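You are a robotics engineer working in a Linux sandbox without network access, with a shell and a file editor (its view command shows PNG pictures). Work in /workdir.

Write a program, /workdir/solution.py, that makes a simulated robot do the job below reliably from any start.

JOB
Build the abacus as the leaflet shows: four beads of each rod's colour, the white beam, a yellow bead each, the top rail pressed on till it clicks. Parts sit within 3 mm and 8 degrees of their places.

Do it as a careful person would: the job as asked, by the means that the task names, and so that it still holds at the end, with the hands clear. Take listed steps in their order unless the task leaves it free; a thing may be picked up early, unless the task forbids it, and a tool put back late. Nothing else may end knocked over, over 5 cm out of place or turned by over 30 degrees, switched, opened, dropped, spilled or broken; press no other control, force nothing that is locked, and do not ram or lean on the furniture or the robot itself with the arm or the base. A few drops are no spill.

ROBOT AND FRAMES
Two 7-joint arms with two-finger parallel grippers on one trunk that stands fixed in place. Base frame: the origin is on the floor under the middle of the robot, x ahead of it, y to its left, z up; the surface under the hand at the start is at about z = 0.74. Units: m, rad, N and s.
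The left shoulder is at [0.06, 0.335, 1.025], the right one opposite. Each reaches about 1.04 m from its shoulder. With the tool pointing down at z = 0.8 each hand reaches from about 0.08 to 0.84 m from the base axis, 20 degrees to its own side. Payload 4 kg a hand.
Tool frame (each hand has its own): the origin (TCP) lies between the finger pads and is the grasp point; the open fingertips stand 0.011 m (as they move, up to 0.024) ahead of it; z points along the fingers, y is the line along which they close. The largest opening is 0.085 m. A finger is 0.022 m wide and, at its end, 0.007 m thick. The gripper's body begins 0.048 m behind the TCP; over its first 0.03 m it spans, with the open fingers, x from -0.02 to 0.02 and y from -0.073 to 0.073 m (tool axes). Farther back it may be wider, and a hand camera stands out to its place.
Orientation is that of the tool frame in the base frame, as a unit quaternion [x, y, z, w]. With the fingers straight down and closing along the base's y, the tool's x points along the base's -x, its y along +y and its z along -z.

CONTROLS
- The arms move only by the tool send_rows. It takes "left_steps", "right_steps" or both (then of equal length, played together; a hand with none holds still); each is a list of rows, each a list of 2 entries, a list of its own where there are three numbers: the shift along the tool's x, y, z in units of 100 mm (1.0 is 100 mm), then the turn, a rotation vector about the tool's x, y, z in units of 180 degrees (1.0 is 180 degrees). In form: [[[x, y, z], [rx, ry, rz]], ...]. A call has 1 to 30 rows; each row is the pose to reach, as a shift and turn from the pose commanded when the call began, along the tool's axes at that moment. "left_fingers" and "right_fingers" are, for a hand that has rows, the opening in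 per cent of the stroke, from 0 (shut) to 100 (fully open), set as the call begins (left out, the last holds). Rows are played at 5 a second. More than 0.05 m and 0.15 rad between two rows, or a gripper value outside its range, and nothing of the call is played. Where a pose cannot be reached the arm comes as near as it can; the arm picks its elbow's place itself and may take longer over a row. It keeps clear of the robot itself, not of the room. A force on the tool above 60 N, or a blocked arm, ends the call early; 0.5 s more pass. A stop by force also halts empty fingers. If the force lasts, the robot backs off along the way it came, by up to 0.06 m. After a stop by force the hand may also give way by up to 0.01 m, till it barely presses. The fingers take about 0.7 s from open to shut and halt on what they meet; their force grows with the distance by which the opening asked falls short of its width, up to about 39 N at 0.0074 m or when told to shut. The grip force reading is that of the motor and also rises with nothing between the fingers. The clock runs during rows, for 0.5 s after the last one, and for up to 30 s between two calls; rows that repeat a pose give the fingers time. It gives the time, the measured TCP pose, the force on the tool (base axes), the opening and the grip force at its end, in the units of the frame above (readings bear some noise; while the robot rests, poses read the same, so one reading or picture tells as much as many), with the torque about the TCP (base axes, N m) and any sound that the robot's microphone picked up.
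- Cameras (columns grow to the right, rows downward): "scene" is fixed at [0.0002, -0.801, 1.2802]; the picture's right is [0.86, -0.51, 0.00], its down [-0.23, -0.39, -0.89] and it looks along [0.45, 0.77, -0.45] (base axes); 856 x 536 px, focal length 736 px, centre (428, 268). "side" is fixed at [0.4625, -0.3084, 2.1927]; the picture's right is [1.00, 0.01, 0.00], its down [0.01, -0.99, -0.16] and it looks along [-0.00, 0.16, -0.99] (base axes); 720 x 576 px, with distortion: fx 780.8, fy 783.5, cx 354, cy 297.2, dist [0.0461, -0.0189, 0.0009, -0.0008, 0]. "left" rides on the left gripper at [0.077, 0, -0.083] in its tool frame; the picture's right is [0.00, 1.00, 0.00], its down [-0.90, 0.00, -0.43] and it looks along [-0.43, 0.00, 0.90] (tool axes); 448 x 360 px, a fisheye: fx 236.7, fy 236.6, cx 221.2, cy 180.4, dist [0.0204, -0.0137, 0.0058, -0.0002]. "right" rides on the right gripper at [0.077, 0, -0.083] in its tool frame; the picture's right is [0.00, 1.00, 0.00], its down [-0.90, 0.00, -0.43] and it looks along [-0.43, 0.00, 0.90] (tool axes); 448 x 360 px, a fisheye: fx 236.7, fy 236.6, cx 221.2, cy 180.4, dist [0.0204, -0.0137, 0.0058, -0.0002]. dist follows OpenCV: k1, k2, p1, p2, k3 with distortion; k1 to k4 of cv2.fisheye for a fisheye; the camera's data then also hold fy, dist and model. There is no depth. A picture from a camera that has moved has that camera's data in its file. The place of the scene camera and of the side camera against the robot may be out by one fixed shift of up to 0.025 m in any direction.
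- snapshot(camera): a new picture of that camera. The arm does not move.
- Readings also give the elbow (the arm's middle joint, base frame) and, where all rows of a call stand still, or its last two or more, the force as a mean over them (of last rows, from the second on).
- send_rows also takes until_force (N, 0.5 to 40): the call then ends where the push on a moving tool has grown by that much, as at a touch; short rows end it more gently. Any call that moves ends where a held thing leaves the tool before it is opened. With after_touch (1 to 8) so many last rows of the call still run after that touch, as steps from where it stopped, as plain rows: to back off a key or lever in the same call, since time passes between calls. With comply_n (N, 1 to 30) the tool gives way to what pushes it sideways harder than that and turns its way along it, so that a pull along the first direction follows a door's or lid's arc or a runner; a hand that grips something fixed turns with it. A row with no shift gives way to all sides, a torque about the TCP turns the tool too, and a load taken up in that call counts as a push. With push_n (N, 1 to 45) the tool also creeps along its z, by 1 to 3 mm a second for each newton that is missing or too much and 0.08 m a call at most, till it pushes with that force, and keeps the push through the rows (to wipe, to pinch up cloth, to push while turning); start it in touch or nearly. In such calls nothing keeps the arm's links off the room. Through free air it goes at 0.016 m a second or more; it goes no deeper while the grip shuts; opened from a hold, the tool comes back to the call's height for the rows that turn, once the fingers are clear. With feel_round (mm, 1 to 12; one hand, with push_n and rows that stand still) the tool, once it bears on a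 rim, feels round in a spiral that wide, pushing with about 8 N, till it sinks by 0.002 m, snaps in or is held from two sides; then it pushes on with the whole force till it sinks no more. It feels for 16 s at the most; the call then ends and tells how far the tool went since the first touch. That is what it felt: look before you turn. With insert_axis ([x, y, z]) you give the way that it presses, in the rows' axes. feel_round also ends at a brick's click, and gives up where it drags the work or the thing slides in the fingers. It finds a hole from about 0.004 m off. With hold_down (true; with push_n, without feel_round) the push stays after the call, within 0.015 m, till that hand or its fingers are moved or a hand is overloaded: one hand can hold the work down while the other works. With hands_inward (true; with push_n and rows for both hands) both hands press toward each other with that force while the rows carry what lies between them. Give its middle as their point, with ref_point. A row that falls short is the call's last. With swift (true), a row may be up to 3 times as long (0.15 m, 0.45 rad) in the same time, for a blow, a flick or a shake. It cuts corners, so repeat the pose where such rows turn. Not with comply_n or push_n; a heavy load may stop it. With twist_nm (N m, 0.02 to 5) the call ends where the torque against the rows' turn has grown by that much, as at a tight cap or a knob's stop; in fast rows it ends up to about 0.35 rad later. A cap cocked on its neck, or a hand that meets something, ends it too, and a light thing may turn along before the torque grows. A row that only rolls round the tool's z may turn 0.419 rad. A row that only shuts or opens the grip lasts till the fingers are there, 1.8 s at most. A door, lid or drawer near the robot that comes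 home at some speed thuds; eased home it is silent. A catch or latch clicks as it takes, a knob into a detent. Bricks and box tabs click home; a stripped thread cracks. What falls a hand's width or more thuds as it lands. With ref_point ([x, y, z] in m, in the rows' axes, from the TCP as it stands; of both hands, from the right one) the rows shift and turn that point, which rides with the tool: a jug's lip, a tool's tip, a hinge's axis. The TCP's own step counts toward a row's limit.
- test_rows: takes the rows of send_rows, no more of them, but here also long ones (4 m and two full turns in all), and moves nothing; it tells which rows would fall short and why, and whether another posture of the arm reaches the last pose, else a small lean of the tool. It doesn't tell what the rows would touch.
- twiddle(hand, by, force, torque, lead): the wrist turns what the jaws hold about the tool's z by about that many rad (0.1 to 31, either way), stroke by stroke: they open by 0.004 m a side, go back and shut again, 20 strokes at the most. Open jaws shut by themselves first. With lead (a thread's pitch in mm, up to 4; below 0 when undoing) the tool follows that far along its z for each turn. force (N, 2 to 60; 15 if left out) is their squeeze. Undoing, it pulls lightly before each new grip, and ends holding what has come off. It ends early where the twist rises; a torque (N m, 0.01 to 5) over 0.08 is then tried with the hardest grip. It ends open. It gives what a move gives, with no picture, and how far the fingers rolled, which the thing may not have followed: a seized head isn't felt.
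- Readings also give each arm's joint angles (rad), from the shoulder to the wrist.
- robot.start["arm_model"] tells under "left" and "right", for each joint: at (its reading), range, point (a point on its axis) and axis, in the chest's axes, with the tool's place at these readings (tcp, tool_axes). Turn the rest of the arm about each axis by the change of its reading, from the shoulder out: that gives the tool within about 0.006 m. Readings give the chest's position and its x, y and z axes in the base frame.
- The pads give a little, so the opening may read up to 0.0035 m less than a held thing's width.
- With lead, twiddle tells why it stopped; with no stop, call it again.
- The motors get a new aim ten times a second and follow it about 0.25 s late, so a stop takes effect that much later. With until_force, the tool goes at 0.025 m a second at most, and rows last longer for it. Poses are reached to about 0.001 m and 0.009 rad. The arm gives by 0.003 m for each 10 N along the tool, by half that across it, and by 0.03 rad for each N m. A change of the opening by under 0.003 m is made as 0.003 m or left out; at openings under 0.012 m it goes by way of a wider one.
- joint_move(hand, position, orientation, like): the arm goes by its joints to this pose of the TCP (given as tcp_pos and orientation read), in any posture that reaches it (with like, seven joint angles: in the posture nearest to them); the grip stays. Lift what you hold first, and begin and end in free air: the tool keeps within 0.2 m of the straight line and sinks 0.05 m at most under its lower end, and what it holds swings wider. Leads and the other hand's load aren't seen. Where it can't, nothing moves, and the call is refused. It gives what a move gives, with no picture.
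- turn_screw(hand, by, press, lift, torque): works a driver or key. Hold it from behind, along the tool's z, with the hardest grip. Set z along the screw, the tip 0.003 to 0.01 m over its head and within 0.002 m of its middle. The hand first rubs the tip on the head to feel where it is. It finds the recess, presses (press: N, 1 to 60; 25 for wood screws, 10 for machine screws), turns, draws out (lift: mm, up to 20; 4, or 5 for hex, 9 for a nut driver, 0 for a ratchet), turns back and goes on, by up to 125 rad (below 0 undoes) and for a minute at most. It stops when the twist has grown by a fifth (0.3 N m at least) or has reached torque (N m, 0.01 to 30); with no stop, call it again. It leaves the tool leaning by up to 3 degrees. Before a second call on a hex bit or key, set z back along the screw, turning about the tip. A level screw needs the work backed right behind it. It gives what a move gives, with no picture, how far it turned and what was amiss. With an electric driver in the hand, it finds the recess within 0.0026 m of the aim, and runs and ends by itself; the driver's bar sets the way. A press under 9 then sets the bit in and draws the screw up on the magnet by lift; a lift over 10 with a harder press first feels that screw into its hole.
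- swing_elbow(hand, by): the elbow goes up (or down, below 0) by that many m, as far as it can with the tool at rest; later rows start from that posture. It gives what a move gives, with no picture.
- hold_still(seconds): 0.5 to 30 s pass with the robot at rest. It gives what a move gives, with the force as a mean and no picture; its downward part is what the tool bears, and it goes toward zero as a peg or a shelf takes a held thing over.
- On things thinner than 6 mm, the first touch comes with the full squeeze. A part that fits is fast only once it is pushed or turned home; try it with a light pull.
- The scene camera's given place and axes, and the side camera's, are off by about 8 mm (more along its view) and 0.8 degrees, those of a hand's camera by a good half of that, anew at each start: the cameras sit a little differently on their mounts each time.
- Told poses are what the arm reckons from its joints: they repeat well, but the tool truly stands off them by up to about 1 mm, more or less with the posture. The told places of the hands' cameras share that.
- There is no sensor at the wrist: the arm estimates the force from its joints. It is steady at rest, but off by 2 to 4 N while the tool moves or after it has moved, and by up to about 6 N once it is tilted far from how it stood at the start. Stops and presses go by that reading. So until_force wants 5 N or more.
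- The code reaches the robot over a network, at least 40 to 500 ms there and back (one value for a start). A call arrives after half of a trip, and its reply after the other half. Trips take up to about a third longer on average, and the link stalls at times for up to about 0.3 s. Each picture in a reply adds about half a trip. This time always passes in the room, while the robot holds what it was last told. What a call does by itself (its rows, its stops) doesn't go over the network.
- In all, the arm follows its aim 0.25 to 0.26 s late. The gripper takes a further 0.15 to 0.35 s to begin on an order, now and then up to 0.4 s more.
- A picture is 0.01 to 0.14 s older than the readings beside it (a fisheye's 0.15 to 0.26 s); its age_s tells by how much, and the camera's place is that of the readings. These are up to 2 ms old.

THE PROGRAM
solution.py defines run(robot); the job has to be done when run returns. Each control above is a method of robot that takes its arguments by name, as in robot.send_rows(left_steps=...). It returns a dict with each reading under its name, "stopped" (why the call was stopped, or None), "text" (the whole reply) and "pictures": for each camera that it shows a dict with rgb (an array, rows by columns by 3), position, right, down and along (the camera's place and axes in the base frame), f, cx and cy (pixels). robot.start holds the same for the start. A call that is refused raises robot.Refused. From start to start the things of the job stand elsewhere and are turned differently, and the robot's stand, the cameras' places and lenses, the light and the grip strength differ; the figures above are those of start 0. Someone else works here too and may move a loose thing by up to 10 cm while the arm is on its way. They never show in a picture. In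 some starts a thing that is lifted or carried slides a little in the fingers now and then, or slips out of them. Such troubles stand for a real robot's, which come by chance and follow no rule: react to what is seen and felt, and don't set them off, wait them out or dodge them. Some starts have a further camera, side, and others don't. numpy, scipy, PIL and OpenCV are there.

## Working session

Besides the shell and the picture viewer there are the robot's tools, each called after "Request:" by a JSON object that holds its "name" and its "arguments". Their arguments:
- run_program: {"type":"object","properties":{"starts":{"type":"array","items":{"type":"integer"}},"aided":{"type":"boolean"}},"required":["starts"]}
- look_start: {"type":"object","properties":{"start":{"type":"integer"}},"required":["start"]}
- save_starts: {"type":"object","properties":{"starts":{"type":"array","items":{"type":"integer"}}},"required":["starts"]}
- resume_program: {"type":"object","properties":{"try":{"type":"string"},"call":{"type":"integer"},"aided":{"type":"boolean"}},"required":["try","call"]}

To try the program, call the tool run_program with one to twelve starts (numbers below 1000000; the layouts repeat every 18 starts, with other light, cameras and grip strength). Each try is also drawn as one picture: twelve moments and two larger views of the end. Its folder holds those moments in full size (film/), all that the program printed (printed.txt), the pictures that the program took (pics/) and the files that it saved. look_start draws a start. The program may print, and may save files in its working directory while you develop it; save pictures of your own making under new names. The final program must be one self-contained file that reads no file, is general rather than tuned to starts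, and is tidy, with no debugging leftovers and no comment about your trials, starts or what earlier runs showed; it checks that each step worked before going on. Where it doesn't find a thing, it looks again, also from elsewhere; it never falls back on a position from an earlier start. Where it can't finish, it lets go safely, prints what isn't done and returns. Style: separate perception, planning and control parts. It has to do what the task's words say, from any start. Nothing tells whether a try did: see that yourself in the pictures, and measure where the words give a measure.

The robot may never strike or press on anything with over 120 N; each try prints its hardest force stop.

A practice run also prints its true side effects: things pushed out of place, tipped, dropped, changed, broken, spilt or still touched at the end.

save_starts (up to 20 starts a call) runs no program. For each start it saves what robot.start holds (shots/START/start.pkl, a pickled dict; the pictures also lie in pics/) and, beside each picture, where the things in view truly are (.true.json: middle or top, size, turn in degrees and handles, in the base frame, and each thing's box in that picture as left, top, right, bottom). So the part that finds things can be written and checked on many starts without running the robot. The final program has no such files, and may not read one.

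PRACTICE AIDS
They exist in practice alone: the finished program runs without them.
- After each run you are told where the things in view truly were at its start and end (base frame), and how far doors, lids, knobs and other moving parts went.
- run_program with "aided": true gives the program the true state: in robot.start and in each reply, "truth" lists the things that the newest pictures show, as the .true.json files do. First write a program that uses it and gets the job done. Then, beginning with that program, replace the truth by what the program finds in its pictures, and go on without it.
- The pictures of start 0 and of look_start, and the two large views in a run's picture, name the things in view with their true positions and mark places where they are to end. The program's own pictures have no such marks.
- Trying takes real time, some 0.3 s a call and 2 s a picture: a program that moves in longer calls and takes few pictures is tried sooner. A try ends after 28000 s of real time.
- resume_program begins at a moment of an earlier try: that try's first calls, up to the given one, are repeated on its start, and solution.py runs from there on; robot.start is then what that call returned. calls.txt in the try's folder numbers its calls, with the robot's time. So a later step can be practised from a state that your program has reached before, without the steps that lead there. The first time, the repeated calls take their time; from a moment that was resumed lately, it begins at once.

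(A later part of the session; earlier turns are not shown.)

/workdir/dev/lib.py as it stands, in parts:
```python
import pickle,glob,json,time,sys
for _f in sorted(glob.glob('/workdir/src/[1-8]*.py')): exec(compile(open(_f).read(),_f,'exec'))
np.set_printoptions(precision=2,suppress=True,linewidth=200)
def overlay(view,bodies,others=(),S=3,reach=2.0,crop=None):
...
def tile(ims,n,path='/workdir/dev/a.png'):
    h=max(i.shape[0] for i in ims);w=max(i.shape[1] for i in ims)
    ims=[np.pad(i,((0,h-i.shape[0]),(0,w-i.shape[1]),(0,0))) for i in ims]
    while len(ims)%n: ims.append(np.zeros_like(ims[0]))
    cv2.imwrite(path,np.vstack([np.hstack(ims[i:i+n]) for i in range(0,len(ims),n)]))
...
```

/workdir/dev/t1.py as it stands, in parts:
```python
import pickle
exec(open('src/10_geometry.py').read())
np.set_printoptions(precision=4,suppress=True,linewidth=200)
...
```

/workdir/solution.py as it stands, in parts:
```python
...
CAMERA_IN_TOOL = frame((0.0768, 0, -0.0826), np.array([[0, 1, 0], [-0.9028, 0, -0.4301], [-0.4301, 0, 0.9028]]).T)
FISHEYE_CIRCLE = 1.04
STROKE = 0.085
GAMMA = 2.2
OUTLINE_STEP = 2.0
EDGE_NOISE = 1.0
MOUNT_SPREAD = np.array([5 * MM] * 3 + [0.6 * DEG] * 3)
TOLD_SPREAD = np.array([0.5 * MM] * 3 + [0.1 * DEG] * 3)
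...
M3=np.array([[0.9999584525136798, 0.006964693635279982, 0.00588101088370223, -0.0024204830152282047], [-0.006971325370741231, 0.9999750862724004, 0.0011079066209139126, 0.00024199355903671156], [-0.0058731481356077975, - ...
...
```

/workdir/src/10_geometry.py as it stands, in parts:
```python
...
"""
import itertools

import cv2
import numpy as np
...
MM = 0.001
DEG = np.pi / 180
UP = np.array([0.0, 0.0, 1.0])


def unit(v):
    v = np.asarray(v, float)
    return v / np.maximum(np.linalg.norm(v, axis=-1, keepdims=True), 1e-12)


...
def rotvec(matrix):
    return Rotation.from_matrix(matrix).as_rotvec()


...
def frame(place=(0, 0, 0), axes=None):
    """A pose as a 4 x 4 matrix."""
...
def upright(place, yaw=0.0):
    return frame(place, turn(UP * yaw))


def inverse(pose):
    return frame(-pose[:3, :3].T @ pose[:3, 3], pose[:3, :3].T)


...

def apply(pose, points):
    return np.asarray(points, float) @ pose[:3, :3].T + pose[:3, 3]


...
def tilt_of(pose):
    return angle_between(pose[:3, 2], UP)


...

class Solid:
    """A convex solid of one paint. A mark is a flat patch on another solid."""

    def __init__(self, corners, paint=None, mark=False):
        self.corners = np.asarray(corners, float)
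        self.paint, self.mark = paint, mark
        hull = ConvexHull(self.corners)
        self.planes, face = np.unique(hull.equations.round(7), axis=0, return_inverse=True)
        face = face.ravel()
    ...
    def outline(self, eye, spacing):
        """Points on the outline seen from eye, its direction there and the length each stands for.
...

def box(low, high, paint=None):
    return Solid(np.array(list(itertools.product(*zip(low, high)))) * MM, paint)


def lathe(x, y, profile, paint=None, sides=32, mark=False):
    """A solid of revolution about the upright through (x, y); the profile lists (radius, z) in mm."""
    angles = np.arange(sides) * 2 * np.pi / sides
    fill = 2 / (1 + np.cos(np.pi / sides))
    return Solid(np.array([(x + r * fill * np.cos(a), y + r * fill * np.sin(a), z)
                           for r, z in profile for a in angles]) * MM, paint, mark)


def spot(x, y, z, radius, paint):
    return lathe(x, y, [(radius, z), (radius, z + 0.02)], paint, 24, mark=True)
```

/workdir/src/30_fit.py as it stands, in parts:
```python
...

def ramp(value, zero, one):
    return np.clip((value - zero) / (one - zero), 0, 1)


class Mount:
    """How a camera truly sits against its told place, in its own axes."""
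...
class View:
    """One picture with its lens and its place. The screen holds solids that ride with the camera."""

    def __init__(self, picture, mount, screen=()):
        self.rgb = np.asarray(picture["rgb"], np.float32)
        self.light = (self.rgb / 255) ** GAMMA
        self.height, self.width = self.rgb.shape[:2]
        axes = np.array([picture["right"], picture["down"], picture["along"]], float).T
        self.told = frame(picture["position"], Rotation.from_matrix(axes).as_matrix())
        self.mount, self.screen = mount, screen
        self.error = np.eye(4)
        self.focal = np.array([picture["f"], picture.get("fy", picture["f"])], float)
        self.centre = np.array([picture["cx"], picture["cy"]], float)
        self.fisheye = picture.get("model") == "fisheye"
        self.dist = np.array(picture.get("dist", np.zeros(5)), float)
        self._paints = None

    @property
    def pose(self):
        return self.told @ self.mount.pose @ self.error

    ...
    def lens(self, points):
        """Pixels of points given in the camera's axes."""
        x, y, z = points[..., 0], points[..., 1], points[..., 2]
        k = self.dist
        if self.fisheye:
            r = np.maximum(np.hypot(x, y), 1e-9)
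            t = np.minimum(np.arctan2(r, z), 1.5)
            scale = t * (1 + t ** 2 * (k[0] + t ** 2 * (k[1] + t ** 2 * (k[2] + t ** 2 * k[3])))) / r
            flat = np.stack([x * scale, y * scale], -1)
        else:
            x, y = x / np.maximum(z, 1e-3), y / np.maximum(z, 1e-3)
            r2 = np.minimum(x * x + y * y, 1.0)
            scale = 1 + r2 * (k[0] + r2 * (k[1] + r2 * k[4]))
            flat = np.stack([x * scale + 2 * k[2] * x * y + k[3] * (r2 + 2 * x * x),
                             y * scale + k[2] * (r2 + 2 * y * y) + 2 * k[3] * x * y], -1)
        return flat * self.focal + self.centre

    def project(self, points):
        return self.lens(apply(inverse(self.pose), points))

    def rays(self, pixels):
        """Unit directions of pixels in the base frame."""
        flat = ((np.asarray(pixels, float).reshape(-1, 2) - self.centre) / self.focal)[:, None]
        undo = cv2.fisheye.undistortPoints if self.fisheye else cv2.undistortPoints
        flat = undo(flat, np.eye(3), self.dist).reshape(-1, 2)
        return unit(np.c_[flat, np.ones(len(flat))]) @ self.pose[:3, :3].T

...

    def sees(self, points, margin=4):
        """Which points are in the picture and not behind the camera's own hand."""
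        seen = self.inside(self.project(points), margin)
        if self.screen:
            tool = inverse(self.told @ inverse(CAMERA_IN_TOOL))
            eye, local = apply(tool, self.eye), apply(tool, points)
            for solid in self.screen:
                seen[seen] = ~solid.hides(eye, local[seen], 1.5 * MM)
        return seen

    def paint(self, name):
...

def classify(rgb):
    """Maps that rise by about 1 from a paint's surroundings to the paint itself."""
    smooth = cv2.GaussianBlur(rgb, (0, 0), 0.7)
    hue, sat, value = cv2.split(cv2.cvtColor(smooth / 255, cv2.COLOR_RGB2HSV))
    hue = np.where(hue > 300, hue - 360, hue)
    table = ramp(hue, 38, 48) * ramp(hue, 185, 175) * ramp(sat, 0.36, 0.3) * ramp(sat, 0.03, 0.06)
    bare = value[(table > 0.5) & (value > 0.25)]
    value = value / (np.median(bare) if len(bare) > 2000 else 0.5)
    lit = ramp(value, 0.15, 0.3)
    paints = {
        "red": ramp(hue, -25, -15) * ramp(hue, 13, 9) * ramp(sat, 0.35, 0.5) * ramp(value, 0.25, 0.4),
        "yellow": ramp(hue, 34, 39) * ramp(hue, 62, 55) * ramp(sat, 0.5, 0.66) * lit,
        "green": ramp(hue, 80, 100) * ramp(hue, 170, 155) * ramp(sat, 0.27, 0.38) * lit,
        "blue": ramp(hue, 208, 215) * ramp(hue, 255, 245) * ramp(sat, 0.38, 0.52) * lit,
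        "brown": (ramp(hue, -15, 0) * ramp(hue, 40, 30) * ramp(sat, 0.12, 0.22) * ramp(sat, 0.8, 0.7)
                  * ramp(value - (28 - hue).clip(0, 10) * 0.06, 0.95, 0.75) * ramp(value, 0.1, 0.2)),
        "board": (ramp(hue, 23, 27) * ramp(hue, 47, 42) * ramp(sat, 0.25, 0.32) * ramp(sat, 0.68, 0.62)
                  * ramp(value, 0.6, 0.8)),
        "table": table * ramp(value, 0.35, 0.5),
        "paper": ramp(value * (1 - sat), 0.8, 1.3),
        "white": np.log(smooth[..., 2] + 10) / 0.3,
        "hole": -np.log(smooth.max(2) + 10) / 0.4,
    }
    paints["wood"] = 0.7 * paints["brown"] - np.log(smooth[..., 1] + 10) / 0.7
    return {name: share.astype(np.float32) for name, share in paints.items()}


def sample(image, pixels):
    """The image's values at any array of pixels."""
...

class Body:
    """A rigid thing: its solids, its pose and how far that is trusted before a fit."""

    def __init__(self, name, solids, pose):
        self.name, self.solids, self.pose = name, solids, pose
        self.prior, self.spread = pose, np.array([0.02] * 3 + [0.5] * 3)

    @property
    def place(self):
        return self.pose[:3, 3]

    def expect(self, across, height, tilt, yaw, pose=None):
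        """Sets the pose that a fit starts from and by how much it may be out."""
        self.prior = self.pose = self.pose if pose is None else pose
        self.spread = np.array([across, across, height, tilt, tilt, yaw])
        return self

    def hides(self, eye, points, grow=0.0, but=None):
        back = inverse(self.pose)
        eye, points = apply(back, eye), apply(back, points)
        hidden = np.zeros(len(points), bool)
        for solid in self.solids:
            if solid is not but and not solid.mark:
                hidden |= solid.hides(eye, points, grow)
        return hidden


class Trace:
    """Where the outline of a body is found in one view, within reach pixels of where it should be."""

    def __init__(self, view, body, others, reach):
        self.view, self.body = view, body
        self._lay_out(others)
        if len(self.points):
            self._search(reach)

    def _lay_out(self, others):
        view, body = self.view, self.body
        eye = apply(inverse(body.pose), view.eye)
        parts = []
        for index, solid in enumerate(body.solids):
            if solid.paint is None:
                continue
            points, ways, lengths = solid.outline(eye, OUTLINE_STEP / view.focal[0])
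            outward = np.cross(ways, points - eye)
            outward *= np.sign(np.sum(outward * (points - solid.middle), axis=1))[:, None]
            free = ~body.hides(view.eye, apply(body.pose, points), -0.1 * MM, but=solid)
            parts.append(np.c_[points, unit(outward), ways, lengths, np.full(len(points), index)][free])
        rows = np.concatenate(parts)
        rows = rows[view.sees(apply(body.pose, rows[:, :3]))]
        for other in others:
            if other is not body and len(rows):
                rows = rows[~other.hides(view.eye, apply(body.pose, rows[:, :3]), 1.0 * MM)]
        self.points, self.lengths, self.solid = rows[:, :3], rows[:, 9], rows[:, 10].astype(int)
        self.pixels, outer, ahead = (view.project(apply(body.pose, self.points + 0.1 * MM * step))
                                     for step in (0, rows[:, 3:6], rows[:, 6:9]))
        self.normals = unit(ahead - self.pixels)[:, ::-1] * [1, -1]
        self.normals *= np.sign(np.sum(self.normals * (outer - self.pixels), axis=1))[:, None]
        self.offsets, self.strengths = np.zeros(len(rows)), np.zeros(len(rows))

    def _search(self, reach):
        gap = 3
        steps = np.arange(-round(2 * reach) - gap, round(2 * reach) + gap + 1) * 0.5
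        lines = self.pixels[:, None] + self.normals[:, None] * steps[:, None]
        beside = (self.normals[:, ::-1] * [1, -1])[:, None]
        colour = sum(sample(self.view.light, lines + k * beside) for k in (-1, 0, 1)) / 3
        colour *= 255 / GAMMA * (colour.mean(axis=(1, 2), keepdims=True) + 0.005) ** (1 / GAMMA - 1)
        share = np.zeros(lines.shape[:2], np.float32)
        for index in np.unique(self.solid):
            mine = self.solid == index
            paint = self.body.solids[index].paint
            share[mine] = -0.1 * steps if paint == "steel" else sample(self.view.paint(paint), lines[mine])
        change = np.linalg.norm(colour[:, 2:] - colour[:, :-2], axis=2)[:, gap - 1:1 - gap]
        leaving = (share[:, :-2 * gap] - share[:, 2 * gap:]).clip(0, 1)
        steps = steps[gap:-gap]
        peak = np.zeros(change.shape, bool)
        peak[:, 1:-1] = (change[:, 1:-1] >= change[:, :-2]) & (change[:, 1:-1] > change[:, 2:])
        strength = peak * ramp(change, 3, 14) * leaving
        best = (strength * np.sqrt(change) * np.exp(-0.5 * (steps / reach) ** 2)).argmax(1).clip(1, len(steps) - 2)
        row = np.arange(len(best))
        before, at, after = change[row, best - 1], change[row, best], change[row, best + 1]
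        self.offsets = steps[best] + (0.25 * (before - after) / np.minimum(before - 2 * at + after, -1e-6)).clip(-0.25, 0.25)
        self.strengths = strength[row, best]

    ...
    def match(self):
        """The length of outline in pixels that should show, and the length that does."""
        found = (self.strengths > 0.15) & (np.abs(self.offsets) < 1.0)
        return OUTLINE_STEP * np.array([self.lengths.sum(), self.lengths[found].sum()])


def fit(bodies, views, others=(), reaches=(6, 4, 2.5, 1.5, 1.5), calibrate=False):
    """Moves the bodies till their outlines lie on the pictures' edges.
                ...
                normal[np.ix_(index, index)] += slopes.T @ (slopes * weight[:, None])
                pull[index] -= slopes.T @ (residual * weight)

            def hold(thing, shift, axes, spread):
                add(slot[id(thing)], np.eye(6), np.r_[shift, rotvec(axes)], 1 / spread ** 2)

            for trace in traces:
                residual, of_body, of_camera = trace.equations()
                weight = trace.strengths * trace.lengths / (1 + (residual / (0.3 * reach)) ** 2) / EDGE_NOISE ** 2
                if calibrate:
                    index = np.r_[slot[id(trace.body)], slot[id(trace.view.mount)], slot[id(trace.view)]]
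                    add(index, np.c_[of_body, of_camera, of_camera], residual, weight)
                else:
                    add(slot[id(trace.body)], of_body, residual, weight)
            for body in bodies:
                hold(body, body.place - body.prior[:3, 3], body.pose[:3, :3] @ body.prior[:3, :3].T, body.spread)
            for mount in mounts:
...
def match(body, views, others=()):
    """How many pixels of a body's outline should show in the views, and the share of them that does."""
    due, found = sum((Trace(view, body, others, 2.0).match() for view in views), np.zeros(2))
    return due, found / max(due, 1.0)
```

```bash
cd /workdir && python - <<'E'
import re
p='src/10_geometry.py';s=open(p).read()
s=s.replace('''import itertools

import cv2''','''import functools
import itertools
from collections import Counter, namedtuple

import cv2''')
s=s.replace('''UP = np.array([0.0, 0.0, 1.0])
''','''X, Y, UP = np.eye(3)
''')
s=s.replace('''def apply(pose, points):''','''def spun(pose, angle):
    """The pose turned about its own z."""
    return pose @ upright((0, 0, 0), angle)


def apply(pose, points):''')
s=s.replace('''class Solid:''','''def offset(a, b):
    """The distance and the angle between two poses."""
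    return float(np.linalg.norm(a[:3, 3] - b[:3, 3])), float(np.linalg.norm(rotvec(a[:3, :3].T @ b[:3, :3])))


def ramp(value, zero, one):
    return np.clip((value - zero) / (one - zero), 0, 1)


class Solid:''')
a=s.index('    def hides(self, eye');b=s.index('def box(')
s=s[:a]+'''    def moved(self, pose):
        return Solid(apply(pose, self.corners), self.paint, self.mark)

    def entry(self, eye, points, grow=0.0):
        """Where the rays from eye (0) through points (1) enter this solid; infinite where they miss it."""
        ways = points - eye
        near = np.linalg.norm(np.cross(unit(ways), self.middle - eye), axis=1) < self.radius + 2 * abs(grow)
        entry = np.full(len(points), np.inf)
        rate = ways[near] @ self.planes[:, :3].T
        rate[np.abs(rate) < 1e-12] = 1e-12
        reach = (grow - self.planes[:, :3] @ eye - self.planes[:, 3]) / rate
        enter = np.where(rate < 0, reach, 0).max(1, initial=0)
        leave = np.where(rate > 0, reach, np.inf).min(1, initial=np.inf)
        entry[near] = np.where(enter < leave, enter, np.inf)
        return entry

    def distance(self, points):
        """The distance of points from the box round this solid."""
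        return np.linalg.norm(np.maximum(np.maximum(self.low - points, points - self.high), 0), axis=-1)

    def gaps(self, poses, other):
        """A lower bound of the distance from another solid, for each of this one's poses in the other's frame."""
        axes, places = poses[:, :3, :3], poses[:, :3, 3:]
        mine = axes @ self.corners.T + places
        theirs = axes.transpose(0, 2, 1) @ (other.corners.T - places)
        return np.maximum(((other.planes[:, :3] @ mine).min(2) + other.planes[:, 3]).max(1),
                          ((self.planes[:, :3] @ theirs).min(2) + self.planes[:, 3]).max(1))


class Body:
    """A rigid thing: its solids, its pose and how far that is trusted before a fit."""

    def __init__(self, name, solids, pose):
        self.name, self.solids, self.pose = name, solids, pose
        self.prior, self.spread = pose, np.array([0.02] * 3 + [0.5] * 3)

    @property
    def place(self):
        return self.pose[:3, 3]

    @property
    def bulk(self):
        return [solid for solid in self.solids if not solid.mark]

    def expect(self, across, height, tilt, yaw, pose=None):
        """Sets the pose that a fit starts from and by how much it may be out."""
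        self.prior = self.pose = self.pose if pose is None else pose
        self.spread = np.array([across, across, height, tilt, tilt, yaw])
        return self

    def hides(self, eye, points, grow=0.0):
        back = inverse(self.pose)
        eye, points = apply(back, eye), apply(back, points)
        return np.any([solid.entry(eye, points, grow) < 1 for solid in self.bulk], axis=0)


def lowest(solids, pose):
    """The height of the lowest corner of solids at that pose."""
    return min(apply(pose, solid.corners)[:, 2].min() for solid in solids)


def clearance(solids, poses, bodies, enough=0.02):
    """How far the solids keep from the bodies at each of the poses; more than enough is not told apart."""
    poses = np.asarray(poses)
    least = np.full(len(poses), enough)
    for body in bodies:
        local = inverse(body.pose) @ poses
        for solid in solids:
            middles = local[:, :3, :3] @ solid.middle + local[:, :3, 3]
            for other in body.bulk:
                near = other.distance(middles) - solid.radius < least
                if near.any():
                    least[near] = np.minimum(least[near], solid.gaps(local[near], other))
    return least


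'''+s[b:]
s=s.replace('''def spot(x, y, z, radius, paint):
    return lathe(x, y, [(radius, z), (radius, z + 0.02)], paint, 24, mark=True)''','''def spot(x, y, z, radius, paint):
    return lathe(x, y, [(radius, z - 0.01), (radius, z + 0.01)], paint, 24, mark=True)''')
open(p,'w').write(s)
E
cat > src/20_models.py <<'E'


# The robot's hand, in its tool frame. Solids are given in mm.

STROKE = 0.085
FINGERS_DOWN = np.diag([-1.0, 1.0, -1.0])
PALM = [box((-20, -35, -78), (20, 35, -48)), lathe(0, 0, [(41, -140), (41, -95), (36, -78)], sides=12)]
WRIST = [lathe(0, 0, [(47, -360), (47, -140)], sides=12), box((35, -18, -122), (107, 18, -75)),
         box((30, -47, -182), (93, 47, -146)), box((-63, -22, -128), (-35, 22, -87))]


def fingertip(opening):
    """How far the fingertips stand ahead of the tool's origin at that opening."""
    return np.sqrt(0.0575 ** 2 - (opening / 2 - 0.0066) ** 2) - 0.033


@functools.lru_cache(maxsize=64)
def finger_solids(opening):
    half, tip = opening / 2 / MM, fingertip(opening) / MM
    pad = (half, tip), (half + 7, tip), (half, tip - 38), (half + 14, tip - 38)
    links = (half + 1, tip - 38), (half + 18, tip - 38), (half + 31, tip - 48), (6, -76), (70, -76), (70, -90)
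    return [Solid(np.array([(x, side * y, z) for x in (-width, width) for y, z in profile]) * MM)
            for width, profile in ((11, pad), (20, links)) for side in (-1, 1)]


def hand_solids(opening):
    return finger_solids(round(opening, 4)) + PALM + WRIST


# The room and the kit. A loose part's origin is its middle; that of the other things is on the table.

TABLE_Z = 0.74
TABLE_AREA = (0.16, 1.08), (-0.7, 0.7)
TABLE = [box((0, -1500, -100), (1500, 1500, 0))]
WALL = [box((-500, 0, 0), (1500, 100, 2500))]
BOARD_THICKNESS = 8 * MM
BOARD = [box((-150, -125, 2), (150, 125, 8), "board")]
LEAFLET_LEAN = 31 * DEG
LEAFLET = [box((0, -210, 0), (2, 210, 297), "white")]

PLATE_TOP, POST_TOP, ROD_TOP, RAIL_TOP = 25.5 * MM, 114 * MM, 167 * MM, 175 * MM
RODS, DOWELS, DOT_SIDE = (-45, 0, 45), (-88, 88), -29
ROD_COLOURS = ("red", "blue", "green")
BEAD_COLOURS = ROD_COLOURS + ("yellow",)
BEADS_PER_ROD = 4
BAR_LENGTH = 202 * MM

Kind = namedtuple("Kind", "solids width height")
KINDS = {colour: Kind([lathe(0, 0, [(9.5, -9), (18, -4), (18, 4), (9.5, 9)], colour),
                       spot(0, 0, 9, 4.2, "hole"), spot(0, 0, -9, 4.2, "hole")], 36 * MM, 18 * MM)
         for colour in BEAD_COLOURS}
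KINDS["beam"] = Kind([box((-101, -13, -6), (101, 13, 5.9)), box((-101, -13, 5.9), (101, 13, 6), "white")]
                     + [spot(x, 0, 6, 3.5 if x in RODS else 5.5, "hole") for x in RODS + DOWELS], 26 * MM, 12 * MM)
KINDS["rail"] = Kind([box((-100.8, -12.8, -8.8), (100.8, 12.8, 8.8), "wood"),
                      Solid(box((-100.8, -12.8, 8.8), (100.8, 12.8, 8.82)).corners, "edge", mark=True)],
                     26 * MM, 18 * MM)


def part(name, pose):
    return Body(name, KINDS[name].solids, pose)


def is_bead(name):
    return name in BEAD_COLOURS


def base_solids(dots=()):
    solids = [box((-104.8, -39.8, 3), (104.8, 39.8, 25), "wood")]
    for x in DOWELS:
        solids += [box((x - 10.7, -12.7, 25), (x + 10.7, 12.7, 113.8), "wood"),
                   lathe(x, 0, [(5, 113.8), (5, 166), (3.5, 168)], "wood", 20)]
    solids += [lathe(x, 0, [(3, 25), (3, 164.5), (2, 166.5)], "edge", 16) for x in RODS]
    return solids + [spot(x, DOT_SIDE, 25, 6.7, colour) for x, colour in zip(RODS, dots)]


Step = namedtuple("Step", "name seat title")


def leaflet_steps(dots):
    """The parts in the leaflet's order, each with its seat in the base's frame."""
    bead, beam, rail = (KINDS[name].height for name in ("yellow", "beam", "rail"))
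    rods = {colour: RODS[dots.index(colour)] * MM for colour in ROD_COLOURS}
    steps = [Step(colour, frame((x, 0, PLATE_TOP + (level + 0.5) * bead)), f"{colour} bead {level + 1}")
             for colour, x in rods.items() for level in range(BEADS_PER_ROD)]
    steps.append(Step("beam", frame((0, 0, POST_TOP + beam / 2)), "white beam"))
    steps += [Step("yellow", frame((x, 0, POST_TOP + beam + bead / 2)), f"yellow bead on the {colour} rod")
              for colour, x in rods.items()]
    return steps + [Step("rail", frame((0, 0, RAIL_TOP - rail / 2)), "top rail")]
E
python - <<'E'
p='/workdir/src/30_fit.py';s=open(p).read()
s=s.replace('''def ramp(value, zero, one):
    return np.clip((value - zero) / (one - zero), 0, 1)
''','''FISHEYE_CIRCLE = 1.04
GAMMA = 2.2
OUTLINE_STEP = 2.0
MOUNT_SPREAD = np.array([5 * MM] * 3 + [0.6 * DEG] * 3)
TOLD_SPREAD = np.array([0.5 * MM] * 3 + [0.1 * DEG] * 3)
''')
s=s.replace('''    """One picture with its lens and its place. The screen holds solids that ride with the camera."""

    def __init__(self, picture, mount, screen=()):
        self.rgb''','''    """One picture of a hand's fisheye camera, with the tool's pose and the fingers' opening at that time."""

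    def __init__(self, picture, mount, tool, opening):
        self.rgb''')
s=s.replace('''        self.mount, self.screen = mount, screen
        self.error = np.eye(4)
        self.focal = np.array([picture["f"], picture.get("fy", picture["f"])], float)
        self.centre = np.array([picture["cx"], picture["cy"]], float)
        self.fisheye = picture.get("model") == "fisheye"
        self.dist = np.array(picture.get("dist", np.zeros(5)), float)
        self._paints = None
''','''        self.mount, self.error = mount, np.eye(4)
        self.hand = Body("hand", finger_solids(round(opening, 4)) + PALM, tool)
        self.focal = np.array([picture["f"], picture["fy"]], float)
        self.centre = np.array([picture["cx"], picture["cy"]], float)
        self.dist = np.array(picture["dist"], float)
        self.paints = classify(self.rgb)
''')
a=s.index('        if self.fisheye:\n            r =');b=s.index('    def project(self')
s=s[:a]+'''        r = np.maximum(np.hypot(x, y), 1e-9)
        t = np.minimum(np.arctan2(r, z), 1.5)
        scale = t * (1 + t ** 2 * (k[0] + t ** 2 * (k[1] + t ** 2 * (k[2] + t ** 2 * k[3])))) / r
        return np.stack([x * scale, y * scale], -1) * self.focal + self.centre

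'''+s[b:]
a=s.index('    def rays(self');b=s.index('def classify(')
s=s[:a]+'''    def sees(self, points, margin=4):
        """Which points are in the picture and not behind the camera's own hand."""
        pixels = self.project(points)
        seen = np.all((pixels > margin) & (pixels < np.array([self.width, self.height]) - 1 - margin), axis=1)
        seen &= np.linalg.norm((pixels - self.centre) / (self.focal - margin), axis=1) < FISHEYE_CIRCLE
        seen[seen] = ~self.hand.hides(self.eye, points[seen], 2 * MM)
        return seen


'''+s[b:]
s=s.replace('ramp(sat, 0.38, 0.52) * lit','ramp(sat, 0.34, 0.47) * lit')
s=s.replace('''    return {name: share.astype(np.float32) for name, share in paints.items()}''','''    return {name: share.astype(np.float32) for name, share in paints.items()}''')
a=s.index('class Body:');b=s.index('class Trace:')
s=s[:a]+s[b:]
a=s.index('    def _lay_out(self');b=s.index('        self.points, self.lengths')
s=s[:a]+'''    def _lay_out(self, others):
        """Spreads points along the outline, but not where it is hidden or has the same paint behind it."""
        view, body = self.view, self.body
        eye = apply(inverse(body.pose), view.eye)
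        rows = []
        for index, solid in enumerate(body.solids):
            if solid.paint:
                points, ways, lengths = solid.outline(eye, OUTLINE_STEP / view.focal[0])
                outward = np.cross(ways, points - eye)
                outward *= np.sign(np.sum(outward * (points - solid.middle), axis=1))[:, None]
                rows.append(np.c_[points, unit(outward), ways, lengths, np.full(len(points), index)])
        rows = np.concatenate(rows)
        rows = rows[view.sees(apply(body.pose, rows[:, :3]))]
        paints = np.array([solid.paint or "" for solid in body.solids])
        for other in [body] + [other for other in others if other is not body]:
            into = inverse(other.pose) @ body.pose
            for index, solid in enumerate(other.solids):
                if len(rows) and not solid.mark:
                    owner = rows[:, 10].astype(int)
                    entry = solid.entry(apply(into, eye), apply(into, rows[:, :3]), -0.1 * MM if other is body else MM)
                    lost = (entry < 1) | (np.isfinite(entry) & (paints[owner] == solid.paint))
                    rows = rows[~lost | ((owner == index) & (other is body))]
'''+s[b:]
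a=s.index('    def _search(self');b=s.index('        peak = np.zeros')
s=s[:a]+'''    def _search(self, reach):
        """Looks across the outline, in half pixels, for a sharp change where the solid's paint ends."""
        margin = 6
        steps = np.arange(-round(2 * reach) - margin, round(2 * reach) + margin + 1) * 0.5
        lines = self.pixels[:, None] + self.normals[:, None] * steps[:, None]
        beside = (self.normals[:, ::-1] * [1, -1])[:, None]
        colour = sum(sample(self.view.light, lines + k * beside) for k in (-1, 0, 1)) / 3
        colour *= 255 / GAMMA * (colour.mean(axis=(1, 2), keepdims=True) + 0.005) ** (1 / GAMMA - 1)
        share = np.zeros(lines.shape[:2], np.float32)
        for index in np.unique(self.solid):
            mine = self.solid == index
            paint = self.body.solids[index].paint
            share[mine] = -0.09 * steps if paint == "edge" else sample(self.view.paints[paint], lines[mine])

        def at(values, step):
            return values[:, margin + step:values.shape[1] - margin + step]

        change = np.linalg.norm(at(colour, 1) - at(colour, -1), axis=2)
        leaving = (np.maximum(at(share, -3), at(share, -6)) - at(share, 3)).clip(0, 1)
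        steps = steps[margin:-margin]
'''+s[b:]
s=s.replace('''        before, at, after = change[row, best - 1], change[row, best], change[row, best + 1]
        self.offsets = steps[best] + (0.25 * (before - after) / np.minimum(before - 2 * at + after, -1e-6)).clip(-0.25, 0.25)
''','''        before, top, after = change[row, best - 1], change[row, best], change[row, best + 1]
        between = 0.25 * (before - after) / np.minimum(before - 2 * top + after, -1e-6)
        self.offsets = steps[best] + between.clip(-0.25, 0.25)
''')
s=s.replace(' / EDGE_NOISE ** 2','')
open(p,'w').write(s)
E
cat > dev/t10.py <<'E'
exec(open('dev/lib.py').read());exec(open('dev/m3.txt').read())
A=pickle.load(open('runs/006_start3/log.pkl','rb'));L=[l for l in A if l[0]=='snap']
B=pickle.load(open('runs/007_start3/log.pkl','rb'));L2=[l for l in B if l[0]=='snap']
M=Mount();M.pose=M3
def tool(l): return frame(l[2]['right_tcp_pos'],Rotation.from_quat(l[2]['right_orientation']).as_matrix())
def V(l): return View(l[1]['pictures']['right'],M,tool(l),l[2]['right_width'])
ims=[]
for i,c in ((4,'red'),(14,'green'),(24,'blue'),(23,'blue')):
    v=V(L[i]);b=part(c,frame(apply(tool(L[i]),[0,0,.016]))).expect(4*MM,4*MM,5*DEG,1)
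    fit([b],[v],reaches=(8,5,3,2,1.5));print(match(b,[v]),apply(inverse(tool(L[i])),b.place)/MM,tilt_of(b.pose)/DEG)
    ims.append(overlay(v,[b],S=5,crop=(165,180,285,280)))
v=V(L2[0]);b=part('rail',upright((0.7525,-0.2859,0.757),-85.4*DEG)).expect(4*MM,1*MM,1*DEG,2*DEG)
fit([b],[v]);print(b.place/MM,tilt_of(b.pose)/DEG,match(b,[v]));ims.append(overlay(v,[b],S=5,crop=(215,30,335,130)))
v=V(L2[9]);b=part('rail',upright(apply(tool(L2[9]),[0,0,.015]),-161*DEG)).expect(4*MM,4*MM,2*DEG,2*DEG)
fit([b],[v]);print(b.place/MM,tilt_of(b.pose)/DEG,match(b,[v]));ims.append(overlay(v,[b],S=2,crop=(100,0,400,250)))
for l in (L[0],L[24],L2[21]):
    v=V(l);u,w=np.meshgrid(np.arange(448),np.arange(360));fl=((np.stack([u,w],-1).reshape(-1,1,2)-v.centre)/v.focal)
    fl=cv2.fisheye.undistortPoints(fl,np.eye(3),v.dist).reshape(-1,2);P=apply(v.pose,unit(np.c_[fl,np.ones(len(fl))])*0.3)
    m=v.sees(P).reshape(360,448);im=v.rgb[...,::-1].astype('uint8').copy();im[~m,2]=im[~m,2]//2+100;ims.append(cv2.resize(im,None,fx=1.33,fy=1.33))
tile(ims,3)
E
sed -i 's/src\/\[1-8\]\*.py/src\/[1-8]*.py/' dev/lib.py; mv src/40_search.py dev/40_old.py; python dev/t10.py
```

```text
(np.float64(186.7732618373028), np.float64(0.7711068811459086)) [-0.06  1.18 15.46] 1.7034328082417887
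(np.float64(190.25608754738533), np.float64(0.8757695630374102)) [-0.4   1.66 15.96] 3.35388751549541
(np.float64(188.10019991800715), np.float64(0.8002738978936821)) [ 0.22  0.04 15.57] 1.3680256589881346
(np.float64(187.4658266044499), np.float64(0.7685971795149339)) [-0.2   0.16 16.91] 2.329333700607136
[ 753.99 -284.9   756.94] 1.292072186890021 (np.float64(845.579275608018), np.float64(0.7799668471542138))
[574.65 -54.14 945.68] 1.0734817604741629 (np.float64(842.501049740805), np.float64(0.7196754612368691))
```

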